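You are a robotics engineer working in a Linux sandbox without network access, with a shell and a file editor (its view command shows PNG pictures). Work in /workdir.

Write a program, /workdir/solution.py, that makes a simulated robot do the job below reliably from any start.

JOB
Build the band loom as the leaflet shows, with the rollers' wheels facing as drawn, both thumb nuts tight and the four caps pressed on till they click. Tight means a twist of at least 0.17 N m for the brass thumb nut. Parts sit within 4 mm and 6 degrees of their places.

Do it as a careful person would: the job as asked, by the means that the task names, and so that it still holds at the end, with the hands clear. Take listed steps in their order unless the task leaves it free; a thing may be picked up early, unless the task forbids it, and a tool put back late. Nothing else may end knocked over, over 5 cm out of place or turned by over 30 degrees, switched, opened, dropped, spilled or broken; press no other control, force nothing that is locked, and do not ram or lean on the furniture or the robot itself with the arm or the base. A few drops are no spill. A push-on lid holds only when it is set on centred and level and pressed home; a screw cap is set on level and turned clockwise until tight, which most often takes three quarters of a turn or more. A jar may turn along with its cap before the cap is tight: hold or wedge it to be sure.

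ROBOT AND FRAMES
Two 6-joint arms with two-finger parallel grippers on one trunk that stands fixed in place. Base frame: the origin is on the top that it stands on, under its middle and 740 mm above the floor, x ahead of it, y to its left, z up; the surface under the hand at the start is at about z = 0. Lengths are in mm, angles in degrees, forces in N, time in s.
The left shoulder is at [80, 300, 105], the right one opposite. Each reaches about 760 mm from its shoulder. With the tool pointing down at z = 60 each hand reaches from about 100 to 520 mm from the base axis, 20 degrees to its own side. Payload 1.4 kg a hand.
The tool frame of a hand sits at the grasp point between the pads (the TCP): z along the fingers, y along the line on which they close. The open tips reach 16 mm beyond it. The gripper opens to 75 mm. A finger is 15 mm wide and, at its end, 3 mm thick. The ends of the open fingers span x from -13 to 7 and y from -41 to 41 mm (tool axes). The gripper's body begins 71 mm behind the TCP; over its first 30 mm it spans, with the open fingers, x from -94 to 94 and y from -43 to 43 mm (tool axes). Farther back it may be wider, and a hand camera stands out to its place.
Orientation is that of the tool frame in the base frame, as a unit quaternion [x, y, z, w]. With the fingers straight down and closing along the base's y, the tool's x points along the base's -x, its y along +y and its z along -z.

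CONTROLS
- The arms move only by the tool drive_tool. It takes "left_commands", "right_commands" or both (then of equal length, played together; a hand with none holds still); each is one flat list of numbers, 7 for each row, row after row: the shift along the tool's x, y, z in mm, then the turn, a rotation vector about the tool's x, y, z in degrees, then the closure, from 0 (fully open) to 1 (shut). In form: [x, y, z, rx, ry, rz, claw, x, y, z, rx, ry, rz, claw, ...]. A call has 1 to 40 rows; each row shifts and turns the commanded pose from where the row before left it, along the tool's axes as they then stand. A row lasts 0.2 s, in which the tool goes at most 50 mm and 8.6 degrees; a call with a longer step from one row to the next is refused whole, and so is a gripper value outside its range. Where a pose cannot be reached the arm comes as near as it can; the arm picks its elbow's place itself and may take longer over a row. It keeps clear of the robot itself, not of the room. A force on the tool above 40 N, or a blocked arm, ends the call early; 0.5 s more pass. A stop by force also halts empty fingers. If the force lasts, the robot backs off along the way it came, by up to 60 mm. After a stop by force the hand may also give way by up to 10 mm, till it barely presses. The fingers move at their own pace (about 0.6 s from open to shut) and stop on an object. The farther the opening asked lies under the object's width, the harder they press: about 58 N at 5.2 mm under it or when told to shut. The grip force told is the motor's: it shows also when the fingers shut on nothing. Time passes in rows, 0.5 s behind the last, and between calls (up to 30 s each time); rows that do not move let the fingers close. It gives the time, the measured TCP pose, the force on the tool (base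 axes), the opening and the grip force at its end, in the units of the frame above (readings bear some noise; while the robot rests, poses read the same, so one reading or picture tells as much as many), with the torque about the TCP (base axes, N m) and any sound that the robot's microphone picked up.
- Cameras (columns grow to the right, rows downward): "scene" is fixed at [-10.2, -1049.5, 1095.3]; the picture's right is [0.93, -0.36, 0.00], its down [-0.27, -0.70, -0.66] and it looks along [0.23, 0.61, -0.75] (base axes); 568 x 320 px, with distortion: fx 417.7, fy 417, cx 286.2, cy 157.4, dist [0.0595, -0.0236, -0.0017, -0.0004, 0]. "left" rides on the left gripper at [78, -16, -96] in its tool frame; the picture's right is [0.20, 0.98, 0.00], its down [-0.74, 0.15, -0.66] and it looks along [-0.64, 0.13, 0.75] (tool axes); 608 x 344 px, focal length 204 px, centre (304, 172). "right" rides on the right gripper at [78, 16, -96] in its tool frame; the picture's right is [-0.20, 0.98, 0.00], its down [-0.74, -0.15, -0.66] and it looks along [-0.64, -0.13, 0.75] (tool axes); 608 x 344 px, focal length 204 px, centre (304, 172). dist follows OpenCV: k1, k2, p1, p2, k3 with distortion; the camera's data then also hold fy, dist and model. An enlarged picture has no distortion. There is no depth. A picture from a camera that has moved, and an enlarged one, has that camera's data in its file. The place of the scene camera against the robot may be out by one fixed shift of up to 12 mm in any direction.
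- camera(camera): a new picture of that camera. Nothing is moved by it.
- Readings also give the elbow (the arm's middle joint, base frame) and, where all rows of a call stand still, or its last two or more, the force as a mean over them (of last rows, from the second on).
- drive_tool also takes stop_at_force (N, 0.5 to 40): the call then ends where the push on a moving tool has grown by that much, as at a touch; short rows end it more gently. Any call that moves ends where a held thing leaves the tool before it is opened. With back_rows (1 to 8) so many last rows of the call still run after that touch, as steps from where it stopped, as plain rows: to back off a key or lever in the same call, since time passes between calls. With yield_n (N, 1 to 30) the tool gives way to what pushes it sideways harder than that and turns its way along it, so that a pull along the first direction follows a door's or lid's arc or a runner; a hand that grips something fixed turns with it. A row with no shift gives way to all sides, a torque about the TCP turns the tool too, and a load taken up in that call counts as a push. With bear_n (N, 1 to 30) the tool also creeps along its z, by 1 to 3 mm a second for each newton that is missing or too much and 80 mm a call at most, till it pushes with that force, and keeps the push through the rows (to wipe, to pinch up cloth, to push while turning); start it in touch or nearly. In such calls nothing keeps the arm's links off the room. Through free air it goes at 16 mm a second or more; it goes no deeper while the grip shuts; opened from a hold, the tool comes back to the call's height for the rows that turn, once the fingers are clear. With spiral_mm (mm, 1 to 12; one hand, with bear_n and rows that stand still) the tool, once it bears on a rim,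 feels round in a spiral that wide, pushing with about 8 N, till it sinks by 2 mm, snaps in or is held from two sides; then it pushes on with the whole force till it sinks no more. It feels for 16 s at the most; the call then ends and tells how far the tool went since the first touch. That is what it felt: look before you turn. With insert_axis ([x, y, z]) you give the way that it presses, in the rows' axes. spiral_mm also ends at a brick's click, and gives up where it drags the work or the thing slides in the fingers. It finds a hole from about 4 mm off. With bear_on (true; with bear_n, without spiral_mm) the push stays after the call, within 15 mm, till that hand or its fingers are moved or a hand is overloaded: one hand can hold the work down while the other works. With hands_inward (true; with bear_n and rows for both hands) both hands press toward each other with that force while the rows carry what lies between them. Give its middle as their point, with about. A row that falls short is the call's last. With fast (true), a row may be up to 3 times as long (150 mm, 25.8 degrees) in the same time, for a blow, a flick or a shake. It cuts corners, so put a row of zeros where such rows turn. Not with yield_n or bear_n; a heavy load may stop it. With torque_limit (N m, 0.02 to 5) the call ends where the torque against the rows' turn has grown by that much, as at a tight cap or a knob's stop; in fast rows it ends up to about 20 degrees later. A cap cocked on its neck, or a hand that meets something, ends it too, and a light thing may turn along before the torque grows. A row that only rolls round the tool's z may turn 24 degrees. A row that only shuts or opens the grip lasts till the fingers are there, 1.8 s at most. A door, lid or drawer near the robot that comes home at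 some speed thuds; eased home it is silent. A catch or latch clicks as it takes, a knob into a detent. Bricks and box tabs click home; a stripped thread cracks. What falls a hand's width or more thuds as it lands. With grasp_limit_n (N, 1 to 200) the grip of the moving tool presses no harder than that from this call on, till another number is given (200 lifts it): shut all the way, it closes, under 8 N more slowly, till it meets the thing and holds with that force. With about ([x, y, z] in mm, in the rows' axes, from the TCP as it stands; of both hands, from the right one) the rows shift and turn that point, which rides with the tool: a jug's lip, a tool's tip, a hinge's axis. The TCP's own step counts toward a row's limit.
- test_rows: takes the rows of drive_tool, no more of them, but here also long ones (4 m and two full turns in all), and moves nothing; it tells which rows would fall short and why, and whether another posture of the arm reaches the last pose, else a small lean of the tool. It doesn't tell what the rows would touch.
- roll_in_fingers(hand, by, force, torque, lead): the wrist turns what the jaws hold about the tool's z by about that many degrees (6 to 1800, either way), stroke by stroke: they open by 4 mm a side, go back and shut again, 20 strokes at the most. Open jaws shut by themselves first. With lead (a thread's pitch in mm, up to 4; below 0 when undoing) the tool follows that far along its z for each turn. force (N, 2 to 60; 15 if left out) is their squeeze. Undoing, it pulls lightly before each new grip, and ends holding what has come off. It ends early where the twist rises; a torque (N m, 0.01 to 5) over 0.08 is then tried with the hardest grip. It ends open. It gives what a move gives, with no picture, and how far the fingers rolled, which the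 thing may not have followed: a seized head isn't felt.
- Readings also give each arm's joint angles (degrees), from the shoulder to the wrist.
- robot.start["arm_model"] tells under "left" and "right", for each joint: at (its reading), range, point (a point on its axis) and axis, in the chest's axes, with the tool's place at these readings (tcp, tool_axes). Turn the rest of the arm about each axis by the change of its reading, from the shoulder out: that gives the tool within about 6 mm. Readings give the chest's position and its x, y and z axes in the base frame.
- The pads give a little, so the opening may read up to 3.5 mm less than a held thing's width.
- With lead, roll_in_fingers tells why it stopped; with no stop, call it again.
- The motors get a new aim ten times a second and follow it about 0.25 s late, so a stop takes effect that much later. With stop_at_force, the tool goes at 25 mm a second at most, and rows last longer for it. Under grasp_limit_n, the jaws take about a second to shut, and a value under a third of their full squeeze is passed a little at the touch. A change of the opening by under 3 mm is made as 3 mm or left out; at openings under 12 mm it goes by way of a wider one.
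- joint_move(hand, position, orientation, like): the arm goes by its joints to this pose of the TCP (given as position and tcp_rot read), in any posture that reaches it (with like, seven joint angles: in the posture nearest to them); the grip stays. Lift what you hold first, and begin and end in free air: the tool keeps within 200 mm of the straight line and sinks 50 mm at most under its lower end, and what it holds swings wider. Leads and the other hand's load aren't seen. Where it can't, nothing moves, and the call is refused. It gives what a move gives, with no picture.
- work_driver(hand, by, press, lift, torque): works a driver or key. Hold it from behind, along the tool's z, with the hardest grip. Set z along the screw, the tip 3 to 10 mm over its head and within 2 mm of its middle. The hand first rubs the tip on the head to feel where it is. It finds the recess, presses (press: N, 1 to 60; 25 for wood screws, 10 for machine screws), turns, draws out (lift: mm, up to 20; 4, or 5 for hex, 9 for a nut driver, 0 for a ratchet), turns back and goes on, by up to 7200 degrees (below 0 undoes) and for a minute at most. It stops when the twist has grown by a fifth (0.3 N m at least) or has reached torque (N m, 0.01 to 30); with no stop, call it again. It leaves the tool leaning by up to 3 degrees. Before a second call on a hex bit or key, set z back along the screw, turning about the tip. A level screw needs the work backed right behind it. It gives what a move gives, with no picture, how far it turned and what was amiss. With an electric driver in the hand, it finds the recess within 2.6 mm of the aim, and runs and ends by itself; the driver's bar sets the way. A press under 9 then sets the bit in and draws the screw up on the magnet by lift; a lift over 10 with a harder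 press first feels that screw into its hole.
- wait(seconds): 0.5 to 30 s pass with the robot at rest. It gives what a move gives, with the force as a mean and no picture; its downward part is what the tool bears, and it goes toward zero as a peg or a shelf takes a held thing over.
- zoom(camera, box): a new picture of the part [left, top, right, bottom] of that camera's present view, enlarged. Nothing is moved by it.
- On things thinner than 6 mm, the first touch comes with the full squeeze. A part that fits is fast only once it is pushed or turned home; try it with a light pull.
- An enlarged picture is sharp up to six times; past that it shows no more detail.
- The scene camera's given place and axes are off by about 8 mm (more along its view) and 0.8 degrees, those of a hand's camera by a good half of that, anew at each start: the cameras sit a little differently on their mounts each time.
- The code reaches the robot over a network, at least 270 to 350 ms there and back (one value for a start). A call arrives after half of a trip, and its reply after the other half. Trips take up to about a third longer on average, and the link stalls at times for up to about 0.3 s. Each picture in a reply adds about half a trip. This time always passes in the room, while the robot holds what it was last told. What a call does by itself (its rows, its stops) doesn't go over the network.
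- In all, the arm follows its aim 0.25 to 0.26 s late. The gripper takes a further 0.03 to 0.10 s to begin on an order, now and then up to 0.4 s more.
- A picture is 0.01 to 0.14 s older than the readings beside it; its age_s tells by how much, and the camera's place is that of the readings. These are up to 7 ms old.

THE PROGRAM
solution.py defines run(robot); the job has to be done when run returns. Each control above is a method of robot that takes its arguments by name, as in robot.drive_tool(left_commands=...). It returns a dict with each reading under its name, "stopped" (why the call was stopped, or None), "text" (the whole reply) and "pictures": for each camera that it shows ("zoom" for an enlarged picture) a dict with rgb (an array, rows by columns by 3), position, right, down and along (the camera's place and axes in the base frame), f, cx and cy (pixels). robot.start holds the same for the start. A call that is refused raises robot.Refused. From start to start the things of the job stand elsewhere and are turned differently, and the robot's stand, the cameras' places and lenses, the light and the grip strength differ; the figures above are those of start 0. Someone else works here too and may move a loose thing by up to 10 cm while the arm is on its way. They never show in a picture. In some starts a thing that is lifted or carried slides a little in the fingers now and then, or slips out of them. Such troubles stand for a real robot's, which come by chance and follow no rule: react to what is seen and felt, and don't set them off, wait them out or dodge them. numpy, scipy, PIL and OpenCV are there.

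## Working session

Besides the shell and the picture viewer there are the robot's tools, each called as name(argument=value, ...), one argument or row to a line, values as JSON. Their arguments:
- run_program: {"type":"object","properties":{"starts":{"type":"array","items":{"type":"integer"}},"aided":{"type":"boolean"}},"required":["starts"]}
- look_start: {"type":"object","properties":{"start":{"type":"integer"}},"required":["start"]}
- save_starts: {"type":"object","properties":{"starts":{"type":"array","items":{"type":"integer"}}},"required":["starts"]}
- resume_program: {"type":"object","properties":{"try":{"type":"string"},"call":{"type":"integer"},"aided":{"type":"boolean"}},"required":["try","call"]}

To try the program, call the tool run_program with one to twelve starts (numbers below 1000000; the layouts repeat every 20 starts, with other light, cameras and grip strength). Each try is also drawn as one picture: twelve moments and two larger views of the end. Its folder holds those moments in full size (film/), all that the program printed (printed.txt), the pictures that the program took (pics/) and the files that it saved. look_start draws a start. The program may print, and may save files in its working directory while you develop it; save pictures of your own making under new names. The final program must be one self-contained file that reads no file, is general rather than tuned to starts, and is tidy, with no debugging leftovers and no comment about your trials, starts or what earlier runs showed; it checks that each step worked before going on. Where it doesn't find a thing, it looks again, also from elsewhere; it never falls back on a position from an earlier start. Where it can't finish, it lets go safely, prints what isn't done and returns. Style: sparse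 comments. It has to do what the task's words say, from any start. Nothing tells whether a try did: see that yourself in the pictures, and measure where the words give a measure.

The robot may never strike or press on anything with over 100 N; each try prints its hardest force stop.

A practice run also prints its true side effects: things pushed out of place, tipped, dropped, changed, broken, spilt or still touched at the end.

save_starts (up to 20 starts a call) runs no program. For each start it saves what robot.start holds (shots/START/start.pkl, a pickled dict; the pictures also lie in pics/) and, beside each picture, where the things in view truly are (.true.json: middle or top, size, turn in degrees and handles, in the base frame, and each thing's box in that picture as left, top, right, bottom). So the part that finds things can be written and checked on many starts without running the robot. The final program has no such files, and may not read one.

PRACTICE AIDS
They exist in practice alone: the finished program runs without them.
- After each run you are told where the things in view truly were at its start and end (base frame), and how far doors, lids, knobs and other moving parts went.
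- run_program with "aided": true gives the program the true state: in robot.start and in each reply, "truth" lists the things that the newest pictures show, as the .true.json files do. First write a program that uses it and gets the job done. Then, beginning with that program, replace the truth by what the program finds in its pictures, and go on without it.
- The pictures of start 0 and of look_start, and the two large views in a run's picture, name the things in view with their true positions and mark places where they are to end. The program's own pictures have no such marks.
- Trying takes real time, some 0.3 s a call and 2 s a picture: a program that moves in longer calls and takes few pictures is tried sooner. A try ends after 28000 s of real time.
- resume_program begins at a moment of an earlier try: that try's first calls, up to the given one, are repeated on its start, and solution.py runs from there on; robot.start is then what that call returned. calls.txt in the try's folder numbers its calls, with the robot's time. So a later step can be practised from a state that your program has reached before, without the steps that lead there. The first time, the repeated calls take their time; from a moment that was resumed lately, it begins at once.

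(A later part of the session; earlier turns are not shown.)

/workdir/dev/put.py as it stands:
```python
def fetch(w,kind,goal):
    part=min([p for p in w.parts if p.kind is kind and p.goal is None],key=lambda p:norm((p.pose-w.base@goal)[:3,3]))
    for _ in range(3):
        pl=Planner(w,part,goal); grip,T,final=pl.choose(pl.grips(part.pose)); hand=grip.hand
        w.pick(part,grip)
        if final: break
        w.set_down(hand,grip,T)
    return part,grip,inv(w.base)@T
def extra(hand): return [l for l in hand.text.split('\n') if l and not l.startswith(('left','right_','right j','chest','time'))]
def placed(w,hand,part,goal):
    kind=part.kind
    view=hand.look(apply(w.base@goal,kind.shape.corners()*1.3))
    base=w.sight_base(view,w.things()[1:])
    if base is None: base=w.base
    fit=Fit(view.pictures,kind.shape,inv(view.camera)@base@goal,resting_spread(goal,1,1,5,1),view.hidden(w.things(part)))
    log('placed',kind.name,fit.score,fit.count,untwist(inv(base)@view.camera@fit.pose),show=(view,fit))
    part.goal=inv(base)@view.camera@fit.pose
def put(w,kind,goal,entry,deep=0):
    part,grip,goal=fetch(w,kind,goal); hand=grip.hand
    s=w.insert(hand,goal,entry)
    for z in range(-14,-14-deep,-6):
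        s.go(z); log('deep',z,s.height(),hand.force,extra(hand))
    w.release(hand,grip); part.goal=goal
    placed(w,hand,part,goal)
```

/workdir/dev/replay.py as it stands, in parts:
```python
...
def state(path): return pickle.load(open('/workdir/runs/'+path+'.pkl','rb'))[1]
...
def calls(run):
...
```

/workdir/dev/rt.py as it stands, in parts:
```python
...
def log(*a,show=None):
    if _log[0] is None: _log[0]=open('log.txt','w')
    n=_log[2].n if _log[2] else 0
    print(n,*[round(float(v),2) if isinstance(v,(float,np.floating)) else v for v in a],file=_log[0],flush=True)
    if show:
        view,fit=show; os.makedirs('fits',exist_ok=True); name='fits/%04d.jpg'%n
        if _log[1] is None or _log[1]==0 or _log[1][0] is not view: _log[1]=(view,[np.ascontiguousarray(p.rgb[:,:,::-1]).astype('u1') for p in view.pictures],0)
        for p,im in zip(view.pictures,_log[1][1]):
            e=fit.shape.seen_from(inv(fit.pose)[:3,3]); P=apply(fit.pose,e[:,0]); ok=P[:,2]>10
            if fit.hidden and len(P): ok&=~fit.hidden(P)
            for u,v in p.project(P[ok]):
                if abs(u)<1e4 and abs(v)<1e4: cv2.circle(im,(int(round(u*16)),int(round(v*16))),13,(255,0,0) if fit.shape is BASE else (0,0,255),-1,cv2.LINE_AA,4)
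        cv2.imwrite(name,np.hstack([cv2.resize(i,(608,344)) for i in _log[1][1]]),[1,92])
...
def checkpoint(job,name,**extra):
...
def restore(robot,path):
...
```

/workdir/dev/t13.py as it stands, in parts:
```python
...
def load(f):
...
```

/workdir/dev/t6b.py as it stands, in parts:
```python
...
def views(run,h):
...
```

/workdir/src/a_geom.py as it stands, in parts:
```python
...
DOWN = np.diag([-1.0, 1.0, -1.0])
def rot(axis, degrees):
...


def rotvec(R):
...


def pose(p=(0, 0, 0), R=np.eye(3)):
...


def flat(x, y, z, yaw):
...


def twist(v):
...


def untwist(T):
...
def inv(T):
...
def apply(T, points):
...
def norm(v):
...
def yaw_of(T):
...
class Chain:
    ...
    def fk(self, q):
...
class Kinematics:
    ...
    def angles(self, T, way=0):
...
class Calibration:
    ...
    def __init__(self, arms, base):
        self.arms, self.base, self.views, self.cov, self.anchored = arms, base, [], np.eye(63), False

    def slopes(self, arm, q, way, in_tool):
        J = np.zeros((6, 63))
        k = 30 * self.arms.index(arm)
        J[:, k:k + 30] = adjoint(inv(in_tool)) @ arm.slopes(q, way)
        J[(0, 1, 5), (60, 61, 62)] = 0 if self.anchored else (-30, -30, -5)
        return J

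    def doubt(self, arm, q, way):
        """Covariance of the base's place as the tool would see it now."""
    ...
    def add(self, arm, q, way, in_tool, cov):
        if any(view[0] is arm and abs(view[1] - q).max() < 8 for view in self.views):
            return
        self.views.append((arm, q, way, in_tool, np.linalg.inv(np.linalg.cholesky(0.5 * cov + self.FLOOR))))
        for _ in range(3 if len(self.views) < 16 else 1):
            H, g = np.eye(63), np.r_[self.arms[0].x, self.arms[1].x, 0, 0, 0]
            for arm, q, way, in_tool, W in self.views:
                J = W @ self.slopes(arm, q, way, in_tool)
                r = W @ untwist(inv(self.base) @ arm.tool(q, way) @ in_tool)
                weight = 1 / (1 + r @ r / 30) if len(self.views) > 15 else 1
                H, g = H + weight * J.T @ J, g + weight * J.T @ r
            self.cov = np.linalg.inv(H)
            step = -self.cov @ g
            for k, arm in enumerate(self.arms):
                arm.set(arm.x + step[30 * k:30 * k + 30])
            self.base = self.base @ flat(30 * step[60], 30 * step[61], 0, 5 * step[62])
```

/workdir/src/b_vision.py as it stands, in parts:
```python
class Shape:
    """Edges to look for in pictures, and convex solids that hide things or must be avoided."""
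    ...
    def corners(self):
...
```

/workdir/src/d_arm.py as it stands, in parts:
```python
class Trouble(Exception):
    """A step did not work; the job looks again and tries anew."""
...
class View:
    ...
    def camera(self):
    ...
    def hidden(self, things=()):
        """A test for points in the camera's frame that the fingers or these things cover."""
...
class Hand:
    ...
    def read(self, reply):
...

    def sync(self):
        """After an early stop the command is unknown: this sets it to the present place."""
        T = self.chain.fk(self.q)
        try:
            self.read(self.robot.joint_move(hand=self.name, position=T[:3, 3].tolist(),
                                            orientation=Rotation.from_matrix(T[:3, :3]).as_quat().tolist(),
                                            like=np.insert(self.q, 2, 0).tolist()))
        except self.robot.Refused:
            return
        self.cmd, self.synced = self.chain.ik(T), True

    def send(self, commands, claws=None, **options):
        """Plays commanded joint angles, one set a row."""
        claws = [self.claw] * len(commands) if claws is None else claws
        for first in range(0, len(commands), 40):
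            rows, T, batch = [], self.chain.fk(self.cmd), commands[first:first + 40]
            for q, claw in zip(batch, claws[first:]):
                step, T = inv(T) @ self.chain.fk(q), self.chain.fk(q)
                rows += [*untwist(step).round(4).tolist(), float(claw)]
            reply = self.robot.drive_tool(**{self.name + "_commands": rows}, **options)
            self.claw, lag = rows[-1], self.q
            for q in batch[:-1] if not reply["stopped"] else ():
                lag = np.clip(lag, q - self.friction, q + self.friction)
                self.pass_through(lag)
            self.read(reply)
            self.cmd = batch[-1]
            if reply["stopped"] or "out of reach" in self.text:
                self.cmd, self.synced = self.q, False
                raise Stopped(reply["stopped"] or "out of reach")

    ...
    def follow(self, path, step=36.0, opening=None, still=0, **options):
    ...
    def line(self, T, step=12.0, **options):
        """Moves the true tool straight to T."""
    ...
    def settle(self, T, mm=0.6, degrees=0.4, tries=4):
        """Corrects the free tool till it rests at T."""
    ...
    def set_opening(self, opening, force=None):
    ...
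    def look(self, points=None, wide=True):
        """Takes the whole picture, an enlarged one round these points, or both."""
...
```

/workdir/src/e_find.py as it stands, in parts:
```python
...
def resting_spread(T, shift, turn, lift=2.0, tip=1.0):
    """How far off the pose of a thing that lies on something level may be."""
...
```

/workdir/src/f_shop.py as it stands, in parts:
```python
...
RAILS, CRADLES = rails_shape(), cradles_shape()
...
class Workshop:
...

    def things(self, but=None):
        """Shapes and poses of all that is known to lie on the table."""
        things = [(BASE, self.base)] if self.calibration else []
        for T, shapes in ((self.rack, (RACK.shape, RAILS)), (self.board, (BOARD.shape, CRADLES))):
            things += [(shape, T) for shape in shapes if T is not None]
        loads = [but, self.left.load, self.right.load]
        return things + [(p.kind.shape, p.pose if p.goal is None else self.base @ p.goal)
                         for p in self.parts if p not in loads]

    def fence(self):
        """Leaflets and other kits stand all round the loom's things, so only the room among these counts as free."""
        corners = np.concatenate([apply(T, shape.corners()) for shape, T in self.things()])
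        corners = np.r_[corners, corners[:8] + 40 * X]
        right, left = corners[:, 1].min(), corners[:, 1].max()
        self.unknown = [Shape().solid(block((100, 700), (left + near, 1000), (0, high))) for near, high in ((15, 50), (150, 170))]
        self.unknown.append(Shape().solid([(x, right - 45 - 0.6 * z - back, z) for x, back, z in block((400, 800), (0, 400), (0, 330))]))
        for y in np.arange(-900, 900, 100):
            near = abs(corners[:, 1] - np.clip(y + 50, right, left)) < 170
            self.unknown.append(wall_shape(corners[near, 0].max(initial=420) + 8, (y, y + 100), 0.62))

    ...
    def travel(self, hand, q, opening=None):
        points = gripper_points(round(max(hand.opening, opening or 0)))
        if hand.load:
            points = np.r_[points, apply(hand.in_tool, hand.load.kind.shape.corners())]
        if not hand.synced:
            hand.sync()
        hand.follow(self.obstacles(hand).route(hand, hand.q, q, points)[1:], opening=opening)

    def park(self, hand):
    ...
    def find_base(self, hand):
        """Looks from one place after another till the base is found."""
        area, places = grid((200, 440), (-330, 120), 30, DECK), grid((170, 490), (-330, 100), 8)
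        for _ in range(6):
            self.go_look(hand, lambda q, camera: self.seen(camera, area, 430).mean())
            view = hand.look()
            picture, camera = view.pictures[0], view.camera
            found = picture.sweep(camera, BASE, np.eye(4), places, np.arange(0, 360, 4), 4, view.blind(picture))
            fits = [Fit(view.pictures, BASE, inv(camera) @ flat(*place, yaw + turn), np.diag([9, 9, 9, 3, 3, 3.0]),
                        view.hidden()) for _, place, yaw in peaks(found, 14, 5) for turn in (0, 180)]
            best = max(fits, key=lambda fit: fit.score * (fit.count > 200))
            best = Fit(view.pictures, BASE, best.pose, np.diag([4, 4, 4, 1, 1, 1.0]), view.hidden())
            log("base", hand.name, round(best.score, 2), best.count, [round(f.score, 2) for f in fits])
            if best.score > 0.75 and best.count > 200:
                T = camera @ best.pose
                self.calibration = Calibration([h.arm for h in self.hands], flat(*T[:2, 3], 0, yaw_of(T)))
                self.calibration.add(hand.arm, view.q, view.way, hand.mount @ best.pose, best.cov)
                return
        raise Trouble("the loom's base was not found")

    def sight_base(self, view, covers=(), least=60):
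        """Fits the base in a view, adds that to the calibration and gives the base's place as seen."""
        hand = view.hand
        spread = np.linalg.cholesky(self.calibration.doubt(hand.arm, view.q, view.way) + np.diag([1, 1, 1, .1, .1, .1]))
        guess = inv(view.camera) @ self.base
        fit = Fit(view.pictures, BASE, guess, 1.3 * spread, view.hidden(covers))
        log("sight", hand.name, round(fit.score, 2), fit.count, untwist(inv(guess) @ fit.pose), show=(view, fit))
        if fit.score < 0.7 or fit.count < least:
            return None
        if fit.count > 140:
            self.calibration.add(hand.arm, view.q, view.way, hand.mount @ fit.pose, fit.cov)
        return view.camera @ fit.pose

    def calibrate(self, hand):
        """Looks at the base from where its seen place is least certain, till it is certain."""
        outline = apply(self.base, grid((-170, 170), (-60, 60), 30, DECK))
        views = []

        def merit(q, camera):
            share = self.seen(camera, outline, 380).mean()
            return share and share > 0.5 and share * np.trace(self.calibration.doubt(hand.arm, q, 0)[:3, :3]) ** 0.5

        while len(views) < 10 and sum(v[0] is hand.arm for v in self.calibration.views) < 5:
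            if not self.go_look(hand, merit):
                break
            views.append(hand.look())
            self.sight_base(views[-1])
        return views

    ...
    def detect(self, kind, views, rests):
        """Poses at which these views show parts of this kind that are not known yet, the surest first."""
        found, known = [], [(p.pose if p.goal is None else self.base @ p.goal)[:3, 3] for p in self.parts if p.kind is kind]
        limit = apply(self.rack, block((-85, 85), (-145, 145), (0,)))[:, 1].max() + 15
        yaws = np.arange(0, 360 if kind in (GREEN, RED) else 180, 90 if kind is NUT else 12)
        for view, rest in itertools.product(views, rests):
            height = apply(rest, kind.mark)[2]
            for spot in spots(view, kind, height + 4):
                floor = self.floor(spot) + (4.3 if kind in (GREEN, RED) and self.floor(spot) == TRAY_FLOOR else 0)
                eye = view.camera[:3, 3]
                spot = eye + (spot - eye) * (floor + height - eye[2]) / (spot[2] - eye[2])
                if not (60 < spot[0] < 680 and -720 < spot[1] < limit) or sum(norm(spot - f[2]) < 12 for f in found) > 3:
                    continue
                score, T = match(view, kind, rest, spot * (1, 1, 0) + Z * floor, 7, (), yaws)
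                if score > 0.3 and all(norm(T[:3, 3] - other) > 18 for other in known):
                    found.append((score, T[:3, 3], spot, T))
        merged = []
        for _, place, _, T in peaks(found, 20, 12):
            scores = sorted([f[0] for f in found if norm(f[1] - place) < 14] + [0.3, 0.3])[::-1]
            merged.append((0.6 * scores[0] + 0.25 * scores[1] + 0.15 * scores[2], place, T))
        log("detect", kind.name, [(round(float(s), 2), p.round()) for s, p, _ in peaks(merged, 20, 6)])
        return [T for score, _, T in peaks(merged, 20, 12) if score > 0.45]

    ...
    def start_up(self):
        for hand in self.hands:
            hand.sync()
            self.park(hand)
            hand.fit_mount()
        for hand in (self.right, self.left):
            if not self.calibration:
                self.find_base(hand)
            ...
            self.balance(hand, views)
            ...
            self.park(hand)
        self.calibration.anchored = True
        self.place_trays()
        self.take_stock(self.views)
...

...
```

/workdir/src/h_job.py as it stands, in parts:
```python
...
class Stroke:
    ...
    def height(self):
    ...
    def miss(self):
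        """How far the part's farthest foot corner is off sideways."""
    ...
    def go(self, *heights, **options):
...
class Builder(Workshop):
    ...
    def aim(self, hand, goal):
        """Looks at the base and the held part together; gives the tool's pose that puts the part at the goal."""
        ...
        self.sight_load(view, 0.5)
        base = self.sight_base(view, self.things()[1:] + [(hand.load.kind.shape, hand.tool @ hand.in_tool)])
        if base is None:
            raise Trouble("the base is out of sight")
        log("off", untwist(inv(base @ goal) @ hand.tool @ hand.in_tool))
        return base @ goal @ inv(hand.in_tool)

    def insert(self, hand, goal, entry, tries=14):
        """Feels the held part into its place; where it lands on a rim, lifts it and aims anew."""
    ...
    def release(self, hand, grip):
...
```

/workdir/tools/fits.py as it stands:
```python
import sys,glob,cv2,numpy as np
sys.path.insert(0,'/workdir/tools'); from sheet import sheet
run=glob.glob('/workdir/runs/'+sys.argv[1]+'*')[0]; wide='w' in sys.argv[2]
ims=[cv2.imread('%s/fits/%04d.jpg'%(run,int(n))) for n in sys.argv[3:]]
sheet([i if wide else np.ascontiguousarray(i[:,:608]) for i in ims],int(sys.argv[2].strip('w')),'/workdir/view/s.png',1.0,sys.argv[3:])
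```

```bash
cd /workdir && cat > dev/t26.py <<'EOF'
exec(open('/workdir/dev/replay.py').read())
w=state('021_start9/nuton'); h=w.right; L=calls('022_start9')
def sim(f):
    T=h.chain.fk(c0); out=[]
    for n in sorted(L):
        name,kw,r=L[n]
        if name!='drive_tool': continue
        for row in np.reshape(kw['right_commands'],(-1,7)): T=f(T,row)
        if len(kw['right_commands'])>7*25 and n>121:
            h.read(r); M=h.chain.fk(h.q); out.append(np.r_[(M-T)[:3,3],M[:3,:3]@rotvec(inv(T)@M)])
    return np.array(out)
c0=h.cmd.copy()
print(sim(lambda T,r:T@twist(r[:6])))
H={'r0.1':lambda T,r:T@twist(r[:6].round(1)),'r0.01':lambda T,r:T@twist(r[:6].round(2)),
 'dz.2':lambda T,r:T@twist(np.r_[r[:3]*(norm(r[:3])>.2),r[3:6]]),'dz.5':lambda T,r:T@twist(np.r_[r[:3]*(norm(r[:3])>.5),r[3:6]]),'dz1':lambda T,r:T@twist(np.r_[r[:3]*(norm(r[:3])>1),r[3:6]]),
 'half':lambda T,r:T@twist(r[:6]/2)@twist(r[:6]/2)}
for k,f in H.items():
    o=sim(f); print(k,o[-1]-o[0])
print(L[124][2]['text'])
print(np.reshape(L[124][1]['right_commands'],(-1,7))[:8])
EOF
python3 dev/t26.py
```

```text
[[ 2.41 -2.25 -1.86 -0.55  0.34 -0.76]
 [ 3.44 -2.54 -1.09 -0.62  0.19 -0.8 ]
 [ 4.95 -2.65 -1.17 -0.6   0.18 -0.52]
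 [ 5.62 -2.14 -1.08 -0.77 -0.06 -0.55]
 [ 6.25 -2.22 -1.34 -0.9  -0.09 -0.39]
 [ 7.01 -1.33 -1.54 -0.78  0.25 -0.26]
 [ 6.59 -0.59 -0.81 -1.02  0.11 -0.35]
 [ 8.39 -0.53  0.06 -1.11  0.29 -0.43]
 [ 8.62  0.44 -0.94 -0.83  0.48 -0.26]
 [ 8.92  1.61  0.06 -0.92  0.35  0.04]
 [10.52  2.08 -0.41 -0.87  0.64  0.04]
 [10.94  1.92  0.69 -0.68  0.38 -0.06]
 [11.89  3.39  0.93 -0.96  0.46  0.14]
 [13.23  3.17  0.19 -0.7   0.51  0.15]]
r0.1 [ -1.89  -1.09  -1.66  -0.24  -0.9  -14.09]
r0.01 [10.81  5.28  2.13  0.32  0.28  0.13]
dz.2 [10.82  7.69 -7.41 -0.14  0.18  0.92]
dz.5 [ 13.19   2.67 -11.33  -0.14   0.18   0.92]
dz1 [ 14.36   1.48 -11.07  -0.14   0.18   0.92]
half [10.31  9.37  1.27 -0.14  0.18  0.92]
time: 236.4
left_position: [231.2, 468.3, 222.9]
left_tcp_rot: [-0.374, 0.895, 0.09, 0.225]
left_wrist_force: [0.6, 1.1, 0.4]
left_ft_torque: [0.02, 0.06, -0.01]
left_opening: 75.0
left_grip_force: 0.0
left_joint angles: [-44.7, -18.8, 0.0, 99.0, 71.8, 89.9, 0.6]
left_elbow: [13.9, 254.1, 354.9]
right_position: [296.5, -30.2, 105.2]
right_tcp_rot: [0.882, -0.471, -0.024, 0.0]
right_wrist_force: [2.3, 3.6, 1.3]
right_ft_torque: [-0.03, -0.04, -0.08]
right_opening: 40.5
right_grip_force: 0.1
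right_joint angles: [54.1, 22.7, 0.0, 81.5, 76.2, 87.3, -69.7]
right_elbow: [131.0, -200.9, 348.9]
right joints allow a turn about the tool's z of: [200.0, -40.0]
chest position: [0.0, 0.0, 105.0]
chest axes: [[1.0, 0.0, 0.0], [0.0, 1.0, 0.0], [0.0, 0.0, 1.0]]
[[-4.54 -0.31 -4.19  0.63 -0.79 -4.98  0.47]
 [ 1.56  0.57  0.09  0.01 -0.   -5.59  0.47]
 [ 0.16  0.03  0.05  0.   -0.   -5.36  0.47]
 [ 0.16  0.03  0.06  0.   -0.   -5.36  0.47]
 [ 0.16  0.03  0.06  0.   -0.   -5.36  0.47]
 [ 0.08 -0.06  0.09  0.04 -0.03 -5.36  0.47]
 [ 0.16  0.04  0.08  0.   -0.   -5.36  0.47]
 [ 0.16  0.04  0.08  0.   -0.   -5.36  0.47]]
```

```bash
cd /workdir
python3 - <<'EOF'
s=open('src/a_geom.py').read()
s=s.replace(", self.anchored = arms, base, [], np.eye(63), False"," = arms, base, [], np.eye(63)")
s=s.replace("0 if self.anchored else (-30, -30, -5)","(-30, -30, -5)")
s=s.replace('''        if any(view[0] is arm and abs(view[1] - q).max() < 8 for view in self.views):
            return
''','')
s=s.replace("for _ in range(3 if len(self.views) < 16 else 1):","for _ in range(3):")
s=s.replace('''                weight = 1 / (1 + r @ r / 30) if len(self.views) > 15 else 1
                H, g = H + weight * J.T @ J, g + weight * J.T @ r
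''','''                H, g = H + J.T @ J, g + J.T @ r
''')
open('src/a_geom.py','w').write(s)
s=open('src/f_shop.py').read()
s=s.replace("        self.calibration.anchored = True\n","")
a=s.index("    def sight_base("); b=s.index("    def calibrate(")
s=s[:a]+'''    def sight_base(self, view, covers=()):
        """Gives the base's pose as this view shows it, and follows the base, which slides easily."""
        guess = inv(view.camera) @ self.base
        for shift, turn in ((4, 1.2), (14, 5)):
            fit = Fit(view.pictures, BASE, guess, np.diag([shift, shift, 3, 0.5, 0.5, turn]), view.hidden(covers))
            log("sight", view.hand.name, round(fit.score, 2), fit.count, untwist(inv(guess) @ fit.pose), show=(view, fit))
            if fit.score > 0.72 and fit.count > 60:
                seen = view.camera @ fit.pose
                self.calibration.base = flat(*seen[:2, 3], 0, yaw_of(seen))
                return seen
        raise Trouble("the base is not where it was")

'''+s[b:]
s=s.replace('''            views.append(hand.look())
            self.sight_base(views[-1])
''','''            view = hand.look()
            spread = np.linalg.cholesky(self.calibration.doubt(hand.arm, view.q, view.way) + np.diag([1, 1, 1, .1, .1, .1]))
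            fit = Fit(view.pictures, BASE, inv(view.camera) @ self.base, 1.3 * spread, view.hidden())
            log("calib", hand.name, round(fit.score, 2), fit.count, untwist(inv(self.base) @ view.camera @ fit.pose))
            if fit.score > 0.7 and fit.count > 140:
                self.calibration.add(hand.arm, view.q, view.way, hand.mount @ fit.pose, fit.cov)
            views.append(view)
''').replace("while len(views) < 10 and sum(v[0] is hand.arm for v in self.calibration.views) < 5:","while len(views) < 12 and sum(v[0] is hand.arm for v in self.calibration.views) < 7:")
open('src/f_shop.py','w').write(s)
s=open('src/h_job.py').read()
s=s.replace('''        if base is None:
            raise Trouble("the base is out of sight")
''','')
open('src/h_job.py','w').write(s)
s=open('src/d_arm.py').read()
a=s.index("    def sync("); b=s.index("    def send(")
s=s[:a]+'''    def sync(self):
        """Sets the robot's command, which creeps away over many rows, to the one kept here."""
        T = self.chain.fk(self.cmd)
        try:
            self.read(self.robot.joint_move(hand=self.name, position=T[:3, 3].tolist(),
                                            orientation=Rotation.from_matrix(T[:3, :3]).as_quat().tolist(),
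                                            like=np.insert(self.cmd, 2, 0).tolist()))
            self.synced = True
        except self.robot.Refused as refusal:
            log("refused", refusal)

'''+s[b:]
open('src/d_arm.py','w').write(s)
EOF
cat > solution.py <<'EOF'
exec(open('/workdir/dev/rt.py').read()); exec(open('/workdir/dev/put.py').read())
def run(robot):
    robot,w,e=restore(robot,'021_start9/nuton'); part,grip,goal=e['part'],e['grip'],e['goal']; hand=grip.hand
    robot.n=271; hand.load=None; part.goal=goal; hand.claw=1-40/75
    hand.read(robot.wait(seconds=0.5)); hand.cmd=hand.q; hand.sync()
    st={'z':83.3}
    def see():
        view=hand.look(apply(w.base@goal,NUT.shape.corners()*2))
        base=w.sight_base(view,w.things()[1:])
        g=pose((-66,-34,st['z']))
        fit=Fit(view.pictures,NUT.shape,inv(view.camera)@base@g,resting_spread(g,1,.1,2,1),view.hidden(w.things(part)))
        P=inv(base)@view.camera@fit.pose; st['c']=(view.camera@fit.pose)[:3,3]
        log('nut',fit.score,fit.count,untwist(P)[:5],'tcp',(inv(base)@hand.tool)[:3,3],'base',base[:2,3],yaw_of(base),show=(view,fit))
    tool=lambda a,dz: pose(st['c']+(14.2+dz)*Z,rot(Z,a)@DOWN)
    def arc(a0,a1,dz,**o):
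        n=int(np.ceil(abs(a1-a0)/5.5))+1
        hand.follow([hand.arm.angles(tool(a,dz),hand.way) for a in np.linspace(a0,a1,n)][1:],**o)
    hi=127
    for force,press in ((10,0),(10,8),(20,0),(20,10),(35,14),(200,20)):
        see(); hand.settle(tool(hi,0),1,1,2); see()
        hand.set_opening(0,force); log('shut',force,press,hand.opening,hand.grip,hand.torque)
        if press: hand.line(tool(hi,-press),4); log('press',hand.force,hand.torque)
        a=hi
        for da in (2,2,2,2,2,5,5,10):
            arc(a,a-da,-press); a-=da
            log('  turn',hi-a,'lag6',(hand.cmd-hand.q)[5],'tq',hand.torque,'F',hand.force,'off',(hand.tool-tool(a,0))[:3,3],extra(hand)[1:])
        hand.line(tool(a,0),6); hand.set_opening(40); arc(a,hi,0); hand.sync()
    see()
EOF
```

```text
(no output)
```

resume_program(
  try="runs/022_start9",
  call=271,
)

```text
start 9: the program ran to its end; ended at 688 s after 119 calls; force stops 0; side effects: none; picture: runs/023_start9/film.png
truly, at the start (base frame, mm): notched loom post middle [262.0, 266.0, 54.0], turned -92.0 degrees; notched loom post middle [327.0, 264.0, 54.0], turned -92.0 degrees; notched loom post middle [259.0, 184.0, 54.0], turned -92.0 degrees; green cloth roller middle [316.0, -336.0, 30.0], turned -89.0 degrees; red warp roller middle [317.0, -408.0, 30.0], turned -89.0 degrees; white warp comb middle [433.0, 171.0, 47.0], turned -92.0 degrees; orange card pack middle [427.0, 255.0, 37.0], turned -92.0 degrees; brown clamp bar middle [324.0, -510.0, 6.0], turned 129.0 degrees; black post cap middle [182.0, -102.0, 10.0], turned 143.0 degrees; black post cap middle [221.0, -36.0, 10.0], turned -115.0 degrees; black post cap middle [508.0, -82.0, 10.0], turned -157.0 degrees; black post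 cap middle [479.0, -220.0, 10.0], turned 112.0 degrees; brass thumb nut middle [467.0, -134.0, 7.0], turned -159.0 degrees; brass thumb nut middle [478.0, -510.0, 7.0], turned 5.0 degrees; blue parts rack middle [365.0, 221.0, 10.0], turned -92.0 degrees; blue parts board middle [373.0, -371.0, 16.0], turned -89.0 degrees
truly, at the end (base frame, mm): notched loom post middle [262.0, 266.0, 54.0], turned -92.0 degrees; notched loom post middle [327.0, 264.0, 54.0], turned -92.0 degrees; notched loom post middle [259.0, 184.0, 54.0], turned -92.0 degrees; notched loom post middle [324.0, 182.0, 54.0], turned -92.0 degrees; green cloth roller middle [316.0, -336.0, 30.0], turned -89.0 degrees; red warp roller middle [317.0, -408.0, 30.0], turned -89.0 degrees; white warp comb middle [433.0, 171.0, 47.0], turned -92.0 degrees; orange card pack middle [427.0, 255.0, 37.0], turned -92.0 degrees; brown clamp bar middle [338.0, -22.0, 73.0], turned 88.0 degrees; black post cap middle [182.0, -102.0, 10.0], turned 143.0 degrees; black post cap middle [221.0, -36.0, 10.0], turned -115.0 degrees; brass thumb nut middle [305.0, -20.0, 85.0], turned -175.0 degrees; brass thumb nut middle [478.0, -510.0, 7.0], turned 5.0 degrees; loom base middle [336.0, -87.0, 44.0], turned -92.0 degrees; brass dome nut middle [274.0, 485.0, 17.0], turned 90.0 degrees; brass candle cup middle [332.0, 465.0, 25.0], turned -90.0 degrees
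```

```bash
cd /workdir && grep -v -E "^[0-9]+ (sight|load|arrived|settled|part)" runs/023*/log.txt | cut -c1-170
```

```text
275 nut 1.0 70 [-64.92 -33.74  83.27  -0.1    0.24] tcp [-66.45 -29.08 100.32] base [335.8  -90.37] -91.94
279 nut 0.99 68 [-64.94 -33.91  83.07  -0.16   0.24] tcp [-67.24 -34.94  97.7 ] base [336.23 -90.24] -92.0
280 shut 10 0 24.1 12.3 [-0.06  0.13 -0.03]
281   turn 2 lag6 0.63 tq [ 0.03 -0.12  0.06] F [-3.3 -4.  -0.1] off [-1.87  0.16  0.18] []
282   turn 4 lag6 0.59 tq [-0.05  0.    0.08] F [-3.  -3.7  0.3] off [-1.47  0.5   0.05] []
283   turn 6 lag6 0.58 tq [-0.13  0.    0.08] F [-3.7 -3.  -0.7] off [-1.48  0.54  0.12] []
284   turn 8 lag6 0.69 tq [-0.05 -0.02  0.13] F [-4.2 -4.1 -0.8] off [-1.52  0.42  0.11] []
285   turn 10 lag6 0.44 tq [-0.07 -0.04  0.1 ] F [-5.6 -5.3  0.4] off [-1.58  0.24  0.27] []
286   turn 15 lag6 0.63 tq [-0.02  0.12  0.07] F [-3.4 -4.2 -0.2] off [-1.31  0.36  0.07] []
287   turn 20 lag6 0.81 tq [ 0.04 -0.06  0.09] F [-4.8 -5.3 -0.6] off [-1.33  0.44 -0.03] []
288   turn 30 lag6 0.57 tq [-0.01  0.11  0.1 ] F [-5.  -4.7 -0.1] off [-1.13  0.33  0.25] []
294 nut 0.97 69 [-64.83 -33.83  83.18  -0.15   0.27] tcp [-64.39 -32.41  95.23] base [335.49 -90.05] -91.94
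298 nut 1.0 69 [-64.87 -33.87  83.19  -0.13   0.28] tcp [-65.87 -35.77  97.19] base [335.83 -90.12] -91.97
299 shut 10 8 23.9 13.2 [0.06 0.08 0.07]
300 press [0.9 4.6 8.1] [-0.1   0.01 -0.01]
301   turn 2 lag6 0.43 tq [-0.03  0.11  0.1 ] F [0.2 3.6 6.7] off [-1.26 -0.05 -0.58] []
302   turn 4 lag6 0.35 tq [0.05 0.03 0.09] F [-5.2 -5.1  0.8] off [-1.2   0.18 -0.68] []
303   turn 6 lag6 0.7 tq [-0.09  0.11  0.08] F [-3.  -2.7  3.8] off [-1.48  0.14 -0.94] []
304   turn 8 lag6 0.38 tq [ 0.09 -0.01  0.07] F [-6.8 -6.3  1.2] off [-0.93  0.25 -1.09] []
305   turn 10 lag6 0.65 tq [-0.06 -0.12  0.1 ] F [-3.3 -3.4  2.1] off [-1.15  0.18 -1.22] []
306   turn 15 lag6 0.64 tq [-0.04  0.1   0.09] F [-4.2 -3.4  3.2] off [-0.95  0.43 -1.24] []
307   turn 20 lag6 0.39 tq [0.02 0.11 0.12] F [-4.4 -4.9  1.4] off [-0.77  0.61 -1.09] []
308   turn 30 lag6 0.8 tq [-0.06  0.15  0.1 ] F [-3.3 -3.6 -0.1] off [-0.99  0.52 -1.16] []
314 nut 1.0 68 [-64.79 -33.76  83.24  -0.09   0.31] tcp [-65.64 -33.31  94.95] base [335.66 -89.94] -91.95
317 nut 1.0 68 [-64.82 -33.86  83.12  -0.17   0.25] tcp [-65.42 -33.58  97.65] base [335.43 -89.98] -91.91
318 shut 20 0 24.1 16.8 [-0.04 -0.03 -0.02]
319   turn 2 lag6 0.41 tq [ 0.07 -0.01  0.1 ] F [-5.1 -5.7  0.4] off [ 0.09 -1.18 -0.03] []
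320   turn 4 lag6 0.82 tq [-0.06  0.    0.11] F [-2.5 -1.5  0.2] off [-0.1  -1.35  0.06] []
321   turn 6 lag6 0.84 tq [ 0.08 -0.04  0.07] F [-4.2 -4.5 -0.6] off [-0.29 -1.03  0.01] []
322   turn 8 lag6 0.73 tq [-0.08  0.06  0.11] F [-4.1 -4.1 -0.7] off [-0.29 -1.12 -0.04] []
323   turn 10 lag6 0.89 tq [-0.08  0.07  0.07] F [-3.2 -3.5  0.2] off [-0.45 -1.05 -0.26] []
324   turn 15 lag6 0.73 tq [-0.05  0.12  0.08] F [-3.7 -5.3  0.5] off [-0.91 -1.35 -0.32] []
325   turn 20 lag6 0.82 tq [-0.06  0.13  0.13] F [-3.4 -3.4  0.7] off [-0.46 -1.17 -0.32] []
326   turn 30 lag6 0.98 tq [-0.03  0.13  0.11] F [-3.1 -2.8 -0.1] off [-0.86 -1.03 -0.11] []
332 nut 1.0 69 [-64.76 -33.81  83.2   -0.07   0.36] tcp [-63.64 -33.22  95.34] base [335.5  -90.03] -91.91
335 nut 0.97 67 [-64.85 -33.83  83.14  -0.07   0.3 ] tcp [-67.14 -33.75  98.04] base [335.39 -90.26] -91.93
336 shut 20 10 23.8 15.9 [-0.07  0.04 -0.04]
337 press [-0.8  0.8  7.4] [ 0.03  0.02 -0.02]
338   turn 2 lag6 0.72 tq [-0.05  0.1   0.12] F [0.2 0.9 6.8] off [-0.61  0.21  0.62] []
339   turn 4 lag6 0.77 tq [-0.08  0.09  0.13] F [-2.2 -2.7  4.7] off [-1.09  0.42  0.18] []
340   turn 6 lag6 0.97 tq [-0.1   0.01  0.12] F [-1.8 -1.   3.3] off [-1.04  0.69  0.33] []
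341   turn 8 lag6 0.91 tq [-0.02  0.04  0.15] F [-3.6 -3.2  3. ] off [-1.04  0.84  0.21] []
342   turn 10 lag6 1.1 tq [-0.08  0.06  0.12] F [-3.7 -4.   2.6] off [-1.02  0.9   0.19] []
343   turn 15 lag6 1.42 tq [-0.09  0.22  0.27] F [-2.2 -3.   3.8] off [-0.5   0.66 -0.09] []
344   turn 20 lag6 1.71 tq [-0.14  0.1   0.23] F [-3.9 -3.7  2.4] off [-0.71  0.5  -0.18] []
345   turn 30 lag6 1.12 tq [-0.04  0.07  0.17] F [-0.1  1.9  4.1] off [-0.28 -1.38 -0.37] []
351 nut 1.0 69 [-64.83 -33.83  83.17  -0.05   0.33] tcp [-64.15 -33.18  94.94] base [335.68 -90.05] -91.97
355 nut 1.0 68 [-64.71 -33.82  83.19  -0.05   0.3 ] tcp [-65.92 -34.54  96.8 ] base [336.44 -90.54] -92.17
356 shut 35 14 23.9 31.4 [ 0.07 -0.17 -0.01]
357 press [ 1.5  4.5 11.1] [-0.03  0.11  0.04]
358   turn 2 lag6 1.4 tq [-0.22  0.29  0.28] F [0.2 1.4 8.2] off [-0.85 -0.71 -1.86] []
359   turn 4 lag6 1.59 tq [-0.16  0.29  0.27] F [-1.  -1.7  5.9] off [-1.23 -0.54 -2.29] []
360   turn 6 lag6 1.89 tq [-0.2   0.18  0.26] F [0.5 1.1 7.8] off [-1.64 -0.2  -2.26] []
361   turn 8 lag6 1.9 tq [0.01 0.03 0.27] F [-4.1 -4.9  2. ] off [-1.8   0.24 -2.19] []
362   turn 10 lag6 2.0 tq [-0.14  0.1   0.34] F [ 0.2 -1.1  4. ] off [-1.62  0.11 -2.12] []
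363   turn 15 lag6 1.33 tq [-0.14  0.1   0.19] F [-2.6 -2.2  5.2] off [-1.31 -0.38 -2.4 ] []
364   turn 20 lag6 1.53 tq [-0.12  0.17  0.26] F [-3.2 -3.5  3.4] off [-1.28 -0.25 -2.48] []
365   turn 30 lag6 2.36 tq [-0.04  0.06  0.36] F [-3.3 -4.3  1.9] off [-1.66 -0.12 -2.59] []
371 nut 1.0 70 [-64.61 -33.77  83.37  -0.12   0.32] tcp [-63.26 -32.78  94.65] base [335.62 -89.98] -91.97
374 nut 1.0 68 [-64.73 -33.81  83.29  -0.16   0.25] tcp [-66.59 -34.23  96.9 ] base [335.85 -89.96] -92.01
375 shut 200 20 23.4 55.8 [ 0.    0.09 -0.01]
376 press [ 2.1  4.8 14.8] [-0.2   0.42  0.09]
377   turn 2 lag6 1.97 tq [-0.22  0.44  0.28] F [-0.9 -0.4  9.9] off [-0.8  -0.86 -2.43] []
378   turn 4 lag6 2.94 tq [-0.33  0.46  0.43] F [-1.7 -3.7  9.9] off [-1.05 -0.45 -2.43] []
379   turn 6 lag6 2.75 tq [-0.2   0.36  0.42] F [-3.6 -3.6  8.4] off [-1.07 -0.26 -2.53] []
380   turn 8 lag6 3.0 tq [-0.3   0.32  0.43] F [-3.7 -3.5  8.6] off [-1.24 -0.06 -2.55] []
381   turn 10 lag6 3.26 tq [-0.22  0.2   0.46] F [-3.7 -2.1  8.3] off [-1.46  0.1  -2.68] []
382   turn 15 lag6 3.49 tq [-0.17  0.17  0.6 ] F [-4.1 -3.8  5.7] off [-0.17 -0.75 -2.45] []
383   turn 20 lag6 4.43 tq [-0.27  0.4   0.7 ] F [-2.5 -1.4  8.5] off [-0.68 -0.48 -2.79] []
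384   turn 30 lag6 5.17 tq [-0.23  0.24  0.79] F [-2.6 -2.1  7. ] off [ 0.01 -0.93 -2.67] []
390 nut 1.0 69 [-64.8  -33.78  83.17  -0.05   0.35] tcp [-65.12 -32.01  95.18] base [335.46 -89.9 ] -92.03
```

```bash
cd /workdir
python3 - <<'EOF'
s=open('src/f_shop.py').read()
s=s.replace('''        if not hand.synced:
            hand.sync()
        hand.follow(self.obstacles''','''        hand.sync()
        hand.follow(self.obstacles''')
s=s.replace('''            hand.sync()
            self.park(hand)
''','''            self.park(hand)
''')
open('src/f_shop.py','w').write(s)
s=open('dev/put.py').read()
s=s.replace("and p.goal is None]","and p.goal is None]").replace("    if base is None: base=w.base\n","")
s=s.replace("def put(w,kind,goal,entry,deep=0):","def put(w,kind,goal,entry,deep=0):")
s=s.replace("if l and not l.startswith(('left','right_','right j','chest','time'))","if l and not l.startswith(('left','right','chest','time'))")
open('dev/put.py','w').write(s)
EOF
cat > solution.py <<'EOF'
exec(open('/workdir/dev/rt.py').read()); exec(open('/workdir/dev/put.py').read())
def run(robot):
    robot,w,_=restore(robot,'021_start9/bar')
    for k,(x,y) in enumerate(POST_SLOTS):
        put(w,POST,pose((x,y,53.3)),16.7); checkpoint(w,'post%d'%k)
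    put(w,GREEN,pose((-135,0,64.3)),50,7); checkpoint(w,'green')
    put(w,RED,pose((135,0,64.3)),50,7); checkpoint(w,'red')
    put(w,CAP,pose((-135,-46,101.5)),7.3,36); checkpoint(w,'cap')
    put(w,COMB,pose((74,0,46.3)),16.7,7); checkpoint(w,'comb')
    put(w,PACK,pose((8,0,36.3)),16.7,7); checkpoint(w,'pack')
EOF
```

```text
(no output)
```

resume_program(
  try="runs/021_start9",
  call=87,
)

```text
start 9: the program crashed; ended at 541 s after 273 calls; force stops 0; side effects: lm keeper1 is still touched; picture: runs/024_start9/film.png
truly, at the start (base frame, mm): notched loom post middle [262.0, 266.0, 54.0], turned -92.0 degrees; notched loom post middle [327.0, 264.0, 54.0], turned -92.0 degrees; notched loom post middle [259.0, 184.0, 54.0], turned -92.0 degrees; green cloth roller middle [316.0, -336.0, 30.0], turned -89.0 degrees; red warp roller middle [317.0, -408.0, 30.0], turned -89.0 degrees; white warp comb middle [433.0, 171.0, 47.0], turned -92.0 degrees; orange card pack middle [427.0, 255.0, 37.0], turned -92.0 degrees; brown clamp bar middle [324.0, -510.0, 6.0], turned 129.0 degrees; black post cap middle [182.0, -102.0, 10.0], turned 143.0 degrees; black post cap middle [221.0, -36.0, 10.0], turned -115.0 degrees; black post cap middle [508.0, -82.0, 10.0], turned -157.0 degrees; black post cap middle [479.0, -220.0, 10.0], turned 112.0 degrees; brass thumb nut middle [467.0, -134.0, 7.0], turned -159.0 degrees; brass thumb nut middle [478.0, -510.0, 7.0], turned 5.0 degrees; blue parts rack middle [365.0, 221.0, 10.0], turned -92.0 degrees; blue parts board middle [373.0, -371.0, 16.0], turned -89.0 degrees
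truly, at the end (base frame, mm): notched loom post middle [286.0, -225.0, 55.0], turned -90.0 degrees; notched loom post middle [378.0, -225.0, 55.0], turned -90.0 degrees; notched loom post middle [286.0, 45.0, 55.0], turned -90.0 degrees; notched loom post middle [378.0, 45.0, 55.0], turned -90.0 degrees; green cloth roller middle [328.0, 45.0, 67.0], turned -90.0 degrees; red warp roller middle [328.0, -225.0, 67.0], turned -90.0 degrees; white warp comb middle [433.0, 171.0, 47.0], turned -92.0 degrees; orange card pack middle [427.0, 255.0, 37.0], turned -92.0 degrees; brown clamp bar middle [332.0, -24.0, 73.0], turned 90.0 degrees; black post cap middle [182.0, -102.0, 10.0], turned 143.0 degrees; black post cap middle [287.0, 47.0, 137.0], turned -90.0 degrees; black post cap middle [508.0, -82.0, 10.0], turned -157.0 degrees; black post cap middle [479.0, -220.0, 10.0], turned 112.0 degrees; brass thumb nut middle [467.0, -134.0, 7.0], turned -159.0 degrees; brass thumb nut middle [478.0, -510.0, 7.0], turned 5.0 degrees; loom base middle [332.0, -90.0, 44.0], turned -90.0 degrees
truly, parts that move: teal kit box left back ear turns from 90 (shut) to 0 (open) degrees: 0 at the start, 0 to 0 on the way, 0 at the end
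Traceback (most recent call last):
  File "solution.py", line 8, in run
    put(w,CAP,pose((-135,-46,101.5)),7.3,36); checkpoint(w,'cap')
    ~~~^^^^^^^^^^^^^^^^^^^^^^^^^^^^^^^^^^^^^
  File "<string>", line 19, in put
  File "built", line 1535, in insert
  File "built", line 1528, in aim
  File "built", line 1166, in sight_base
built.Trouble: the base is not where it was
```

```bash
cd /workdir && grep -v -E "^[0-9]+ (sight|load|arrived|settled|part|off|  sink)" runs/024*/log.txt | cut -c1-170
```

```text
87 plan post left final 3.7 tilt 16 w 12
103 shut 11.3 56.0 [-0.94  0.86 -1.07 -0.26 -0.23  0.17]
113 steer 25.6 miss 2.86
116 steer 22.11 miss 0.27
119 sunk -0.36
124 placed post 0.86 59 [-135.08   46.08   53.28   -0.03   -0.15    0.02]
124 checkpoint post0
124 plan post left final 4.4 tilt 8 w 12
138 shut 11.3 56.2 [ 0.56 -0.15 -0.02 -0.03 -0.11 -0.06]
148 steer 20.37 miss 3.25
151 steer 22.34 miss 1.08
154 sunk -0.85
159 placed post 1.0 60 [-135.11  -45.61   53.23    0.02   -0.12    0.04]
159 checkpoint post1
159 plan post left [130.   0.] -5.2 tilt 8 w 12
173 shut 11.2 55.9 [ 0.05 -0.52  1.08  0.07  0.01 -0.04]
181 steer 6.57 miss 2.29
182 down -2.46
187 plan post right final 4.1 tilt 8 w 12
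203 shut 11.3 56.8 [-1.22  1.32 -0.79 -0.02 -0.41  0.14]
213 steer 21.91 miss 2.77
216 steer 22.09 miss 1.72
219 steer 21.31 miss 1.38
222 sunk -0.58
227 placed post 0.99 93 [135.33  45.87  53.38  -0.18   0.34   0.47]
227 checkpoint post2
227 plan post right final -4.5 tilt 40 w 12
241 shut 11.1 55.5 [ 2.42  0.41  1.39 -0.16  0.44  0.24]
251 steer 21.06 miss 0.88
254 sunk -1.09
259 placed post 1.0 55 [135.03 -46.04  53.18   0.12   0.33   0.23]
259 checkpoint post3
259 plan green roller right final 3.6 tilt 16 w 26
273 shut 24.6 56.1 [-1.69  0.02 -0.14  0.05 -0.17  0.02]
283 steer 49.27 miss 2.49
286 steer 53.1 miss 2.08
289 steer 54.76 miss 0.81
295 sunk 0.93
296 deep -14 0.21 [2.6 5.7 6.2] []
297 deep -20 -0.17 [3.  4.5 8.8] []
302 placed green roller 0.83 127 [-135.16   -0.74   65.95   -1.01   -0.     -0.14]
302 checkpoint green
302 plan red roller right final 4.4 tilt 8 w 32
316 shut 30.7 56.4 [ 0.33 -0.02 -0.48  0.01  0.11  0.12]
326 steer 51.56 miss 0.85
332 sunk 0.58
333 deep -14 0.3 [ 2.1  0.7 11.9] []
334 deep -20 -0.06 [ 2.4  0.4 16.5] []
339 placed red roller 0.8 142 [134.66  -0.42  65.21  -1.19  -0.     0.04]
339 checkpoint red
339 plan cap right final 2.7 tilt 16 w 22
353 shut 21.6 56.5 [ 0.31 -0.12 -0.   -0.05  0.    0.05]
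```

```bash
cd /workdir && tail -5 runs/024*/log.txt;  grep -E " sight " runs/024*/log.txt | awk '{printf "%s:%s/%s ", $1,$4,$5}'; python3 tools/fits.py 024 1w 302 339 $(ls runs/024*/fits | tail -1 | sed 's/.jpg//')
```

```text
353 shut 21.6 56.5 [ 0.31 -0.12 -0.   -0.05  0.    0.05]
356 load 1.0 67 [ 0.86  0.07 -0.66 -0.13  1.32 -0.06]
360 load 1.0 67 [ 0.01  0.   -0.1  -0.1   0.3  -0.05]
360 sight right 1.0 30 [ 0.28  0.81  0.37 -0.1  -0.    0.21]
360 sight right 1.0 30 [ 0.34  1.24  0.18 -0.06 -0.    0.41]
110:0.96/270 113:0.95/238 116:0.96/234 124:0.97/357 145:0.98/168 148:0.99/155 151:0.97/157 159:0.96/253 210:1.0/275 213:1.0/261 216:1.0/262 219:1.0/262 227:1.0/332 248:1.0/290 251:0.99/270 259:0.95/291 280:0.99/315 283:0.93/332 286:0.92/326 289:0.92/330 302:0.95/387 323:0.98/181 326:0.98/191 339:0.98/222 360:1.0/30 360:1.0/30 
```

View /workdir/view/s.png

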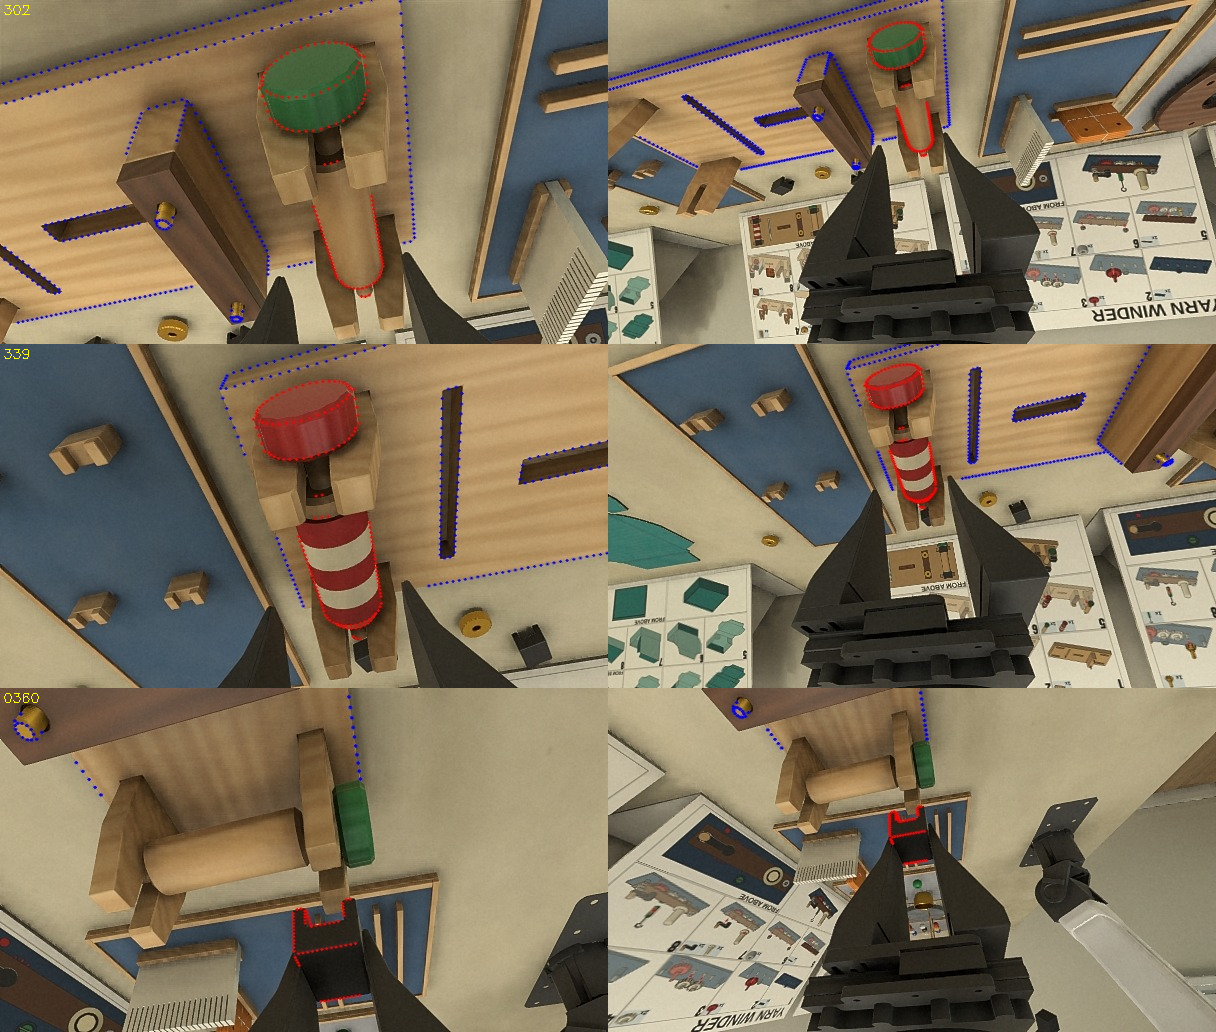

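```bash
cd /workdir && python3 - <<'EOF'
s=open('src/f_shop.py').read()
a=s.index("    def things("); b=s.index("    def fence(")
s=s[:a]+'''    def place_of(self, part):
        return part.pose if part.goal is None else self.base @ part.goal

    def things(self, *but):
        """Shapes and poses of all that is known to lie on the table."""
        things = [(BASE, self.base)] if self.calibration and BASE not in but else []
        for T, shapes in ((self.rack, (RACK.shape, RAILS)), (self.board, (BOARD.shape, CRADLES))):
            things += [(shape, T) for shape in shapes if T is not None]
        return things + [(p.kind.shape, self.place_of(p)) for p in self.parts if p not in (*but, self.left.load, self.right.load)]

'''+s[b:]
s=s.replace("[(p.pose if p.goal is None else self.base @ p.goal)[:3, 3] for p in self.parts if p.kind is kind]","[self.place_of(p)[:3, 3] for p in self.parts if p.kind is kind]")
a=s.index("    def sight_base("); b=s.index("    def calibrate(")
s=s[:a]+'''    def sight_base(self, view):
        """Gives the base's pose as this view shows it, and follows the base, which slides easily."""
        hand, guess, loom = view.hand, inv(view.camera) @ self.base, Shape(rounding=0.2).add(BASE, np.eye(4))
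        built = [p for p in self.parts if p.goal is not None and p.kind in (BAR, POST)]
        for part in built:
            loom.add(part.kind.shape, part.goal)
        covers = self.things(BASE, *built) + ([(hand.load.kind.shape, hand.tool @ hand.in_tool)] if hand.load else [])
        for shift, turn in ((4, 1.2), (14, 5)):
            fit = Fit(view.pictures, loom, guess, np.diag([shift, shift, 3, 0.5, 0.5, turn]), view.hidden(covers))
            log("sight", hand.name, round(fit.score, 2), fit.count, untwist(inv(guess) @ fit.pose), show=(view, fit))
            if fit.score > 0.72 and fit.count > 60:
                seen = view.camera @ fit.pose
                self.calibration.base = flat(*seen[:2, 3], 0, yaw_of(seen))
                return seen
        raise Trouble("the base is not where it was")

'''+s[b:]
open('src/f_shop.py','w').write(s)
s=open('src/h_job.py').read()
s=s.replace("self.sight_base(view, self.things()[1:] + [(hand.load.kind.shape, hand.tool @ hand.in_tool)])","self.sight_base(view)")
open('src/h_job.py','w').write(s)
s=open('dev/put.py').read()
s=s.replace("w.sight_base(view,w.things()[1:])","w.sight_base(view)")
open('dev/put.py','w').write(s)
s=open('dev/rt.py').read()
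s=s.replace("if fit.shape is BASE else","if len(fit.shape.edges)>=len(BASE.edges) else")
open('dev/rt.py','w').write(s)
EOF
cat > solution.py <<'EOF'
exec(open('/workdir/dev/rt.py').read()); exec(open('/workdir/dev/put.py').read())
def run(robot):
    robot,w,_=restore(robot,'024_start9/red')
    part,grip,goal=fetch(w,CAP,pose((-135,-46,102))); hand=grip.hand
    s=w.insert(hand,goal,6.8); checkpoint(w,'capon',part=part,grip=grip,goal=goal,T=s.T)
    for z in range(-12,-52,-4):
        s.go(z); log('deep',z,s.height(),s.miss(),hand.force,hand.torque,extra(hand))
        if z%12==0: w.aim(hand,goal)
        if extra(hand): break
    w.release(hand,grip); part.goal=goal; placed(w,hand,part,goal); checkpoint(w,'cap')
    put(w,COMB,pose((74,0,46.3)),16.7,7); checkpoint(w,'comb')
    put(w,PACK,pose((8,0,36.3)),16.7,7); checkpoint(w,'pack')
EOF
```

```text
(no output)
```

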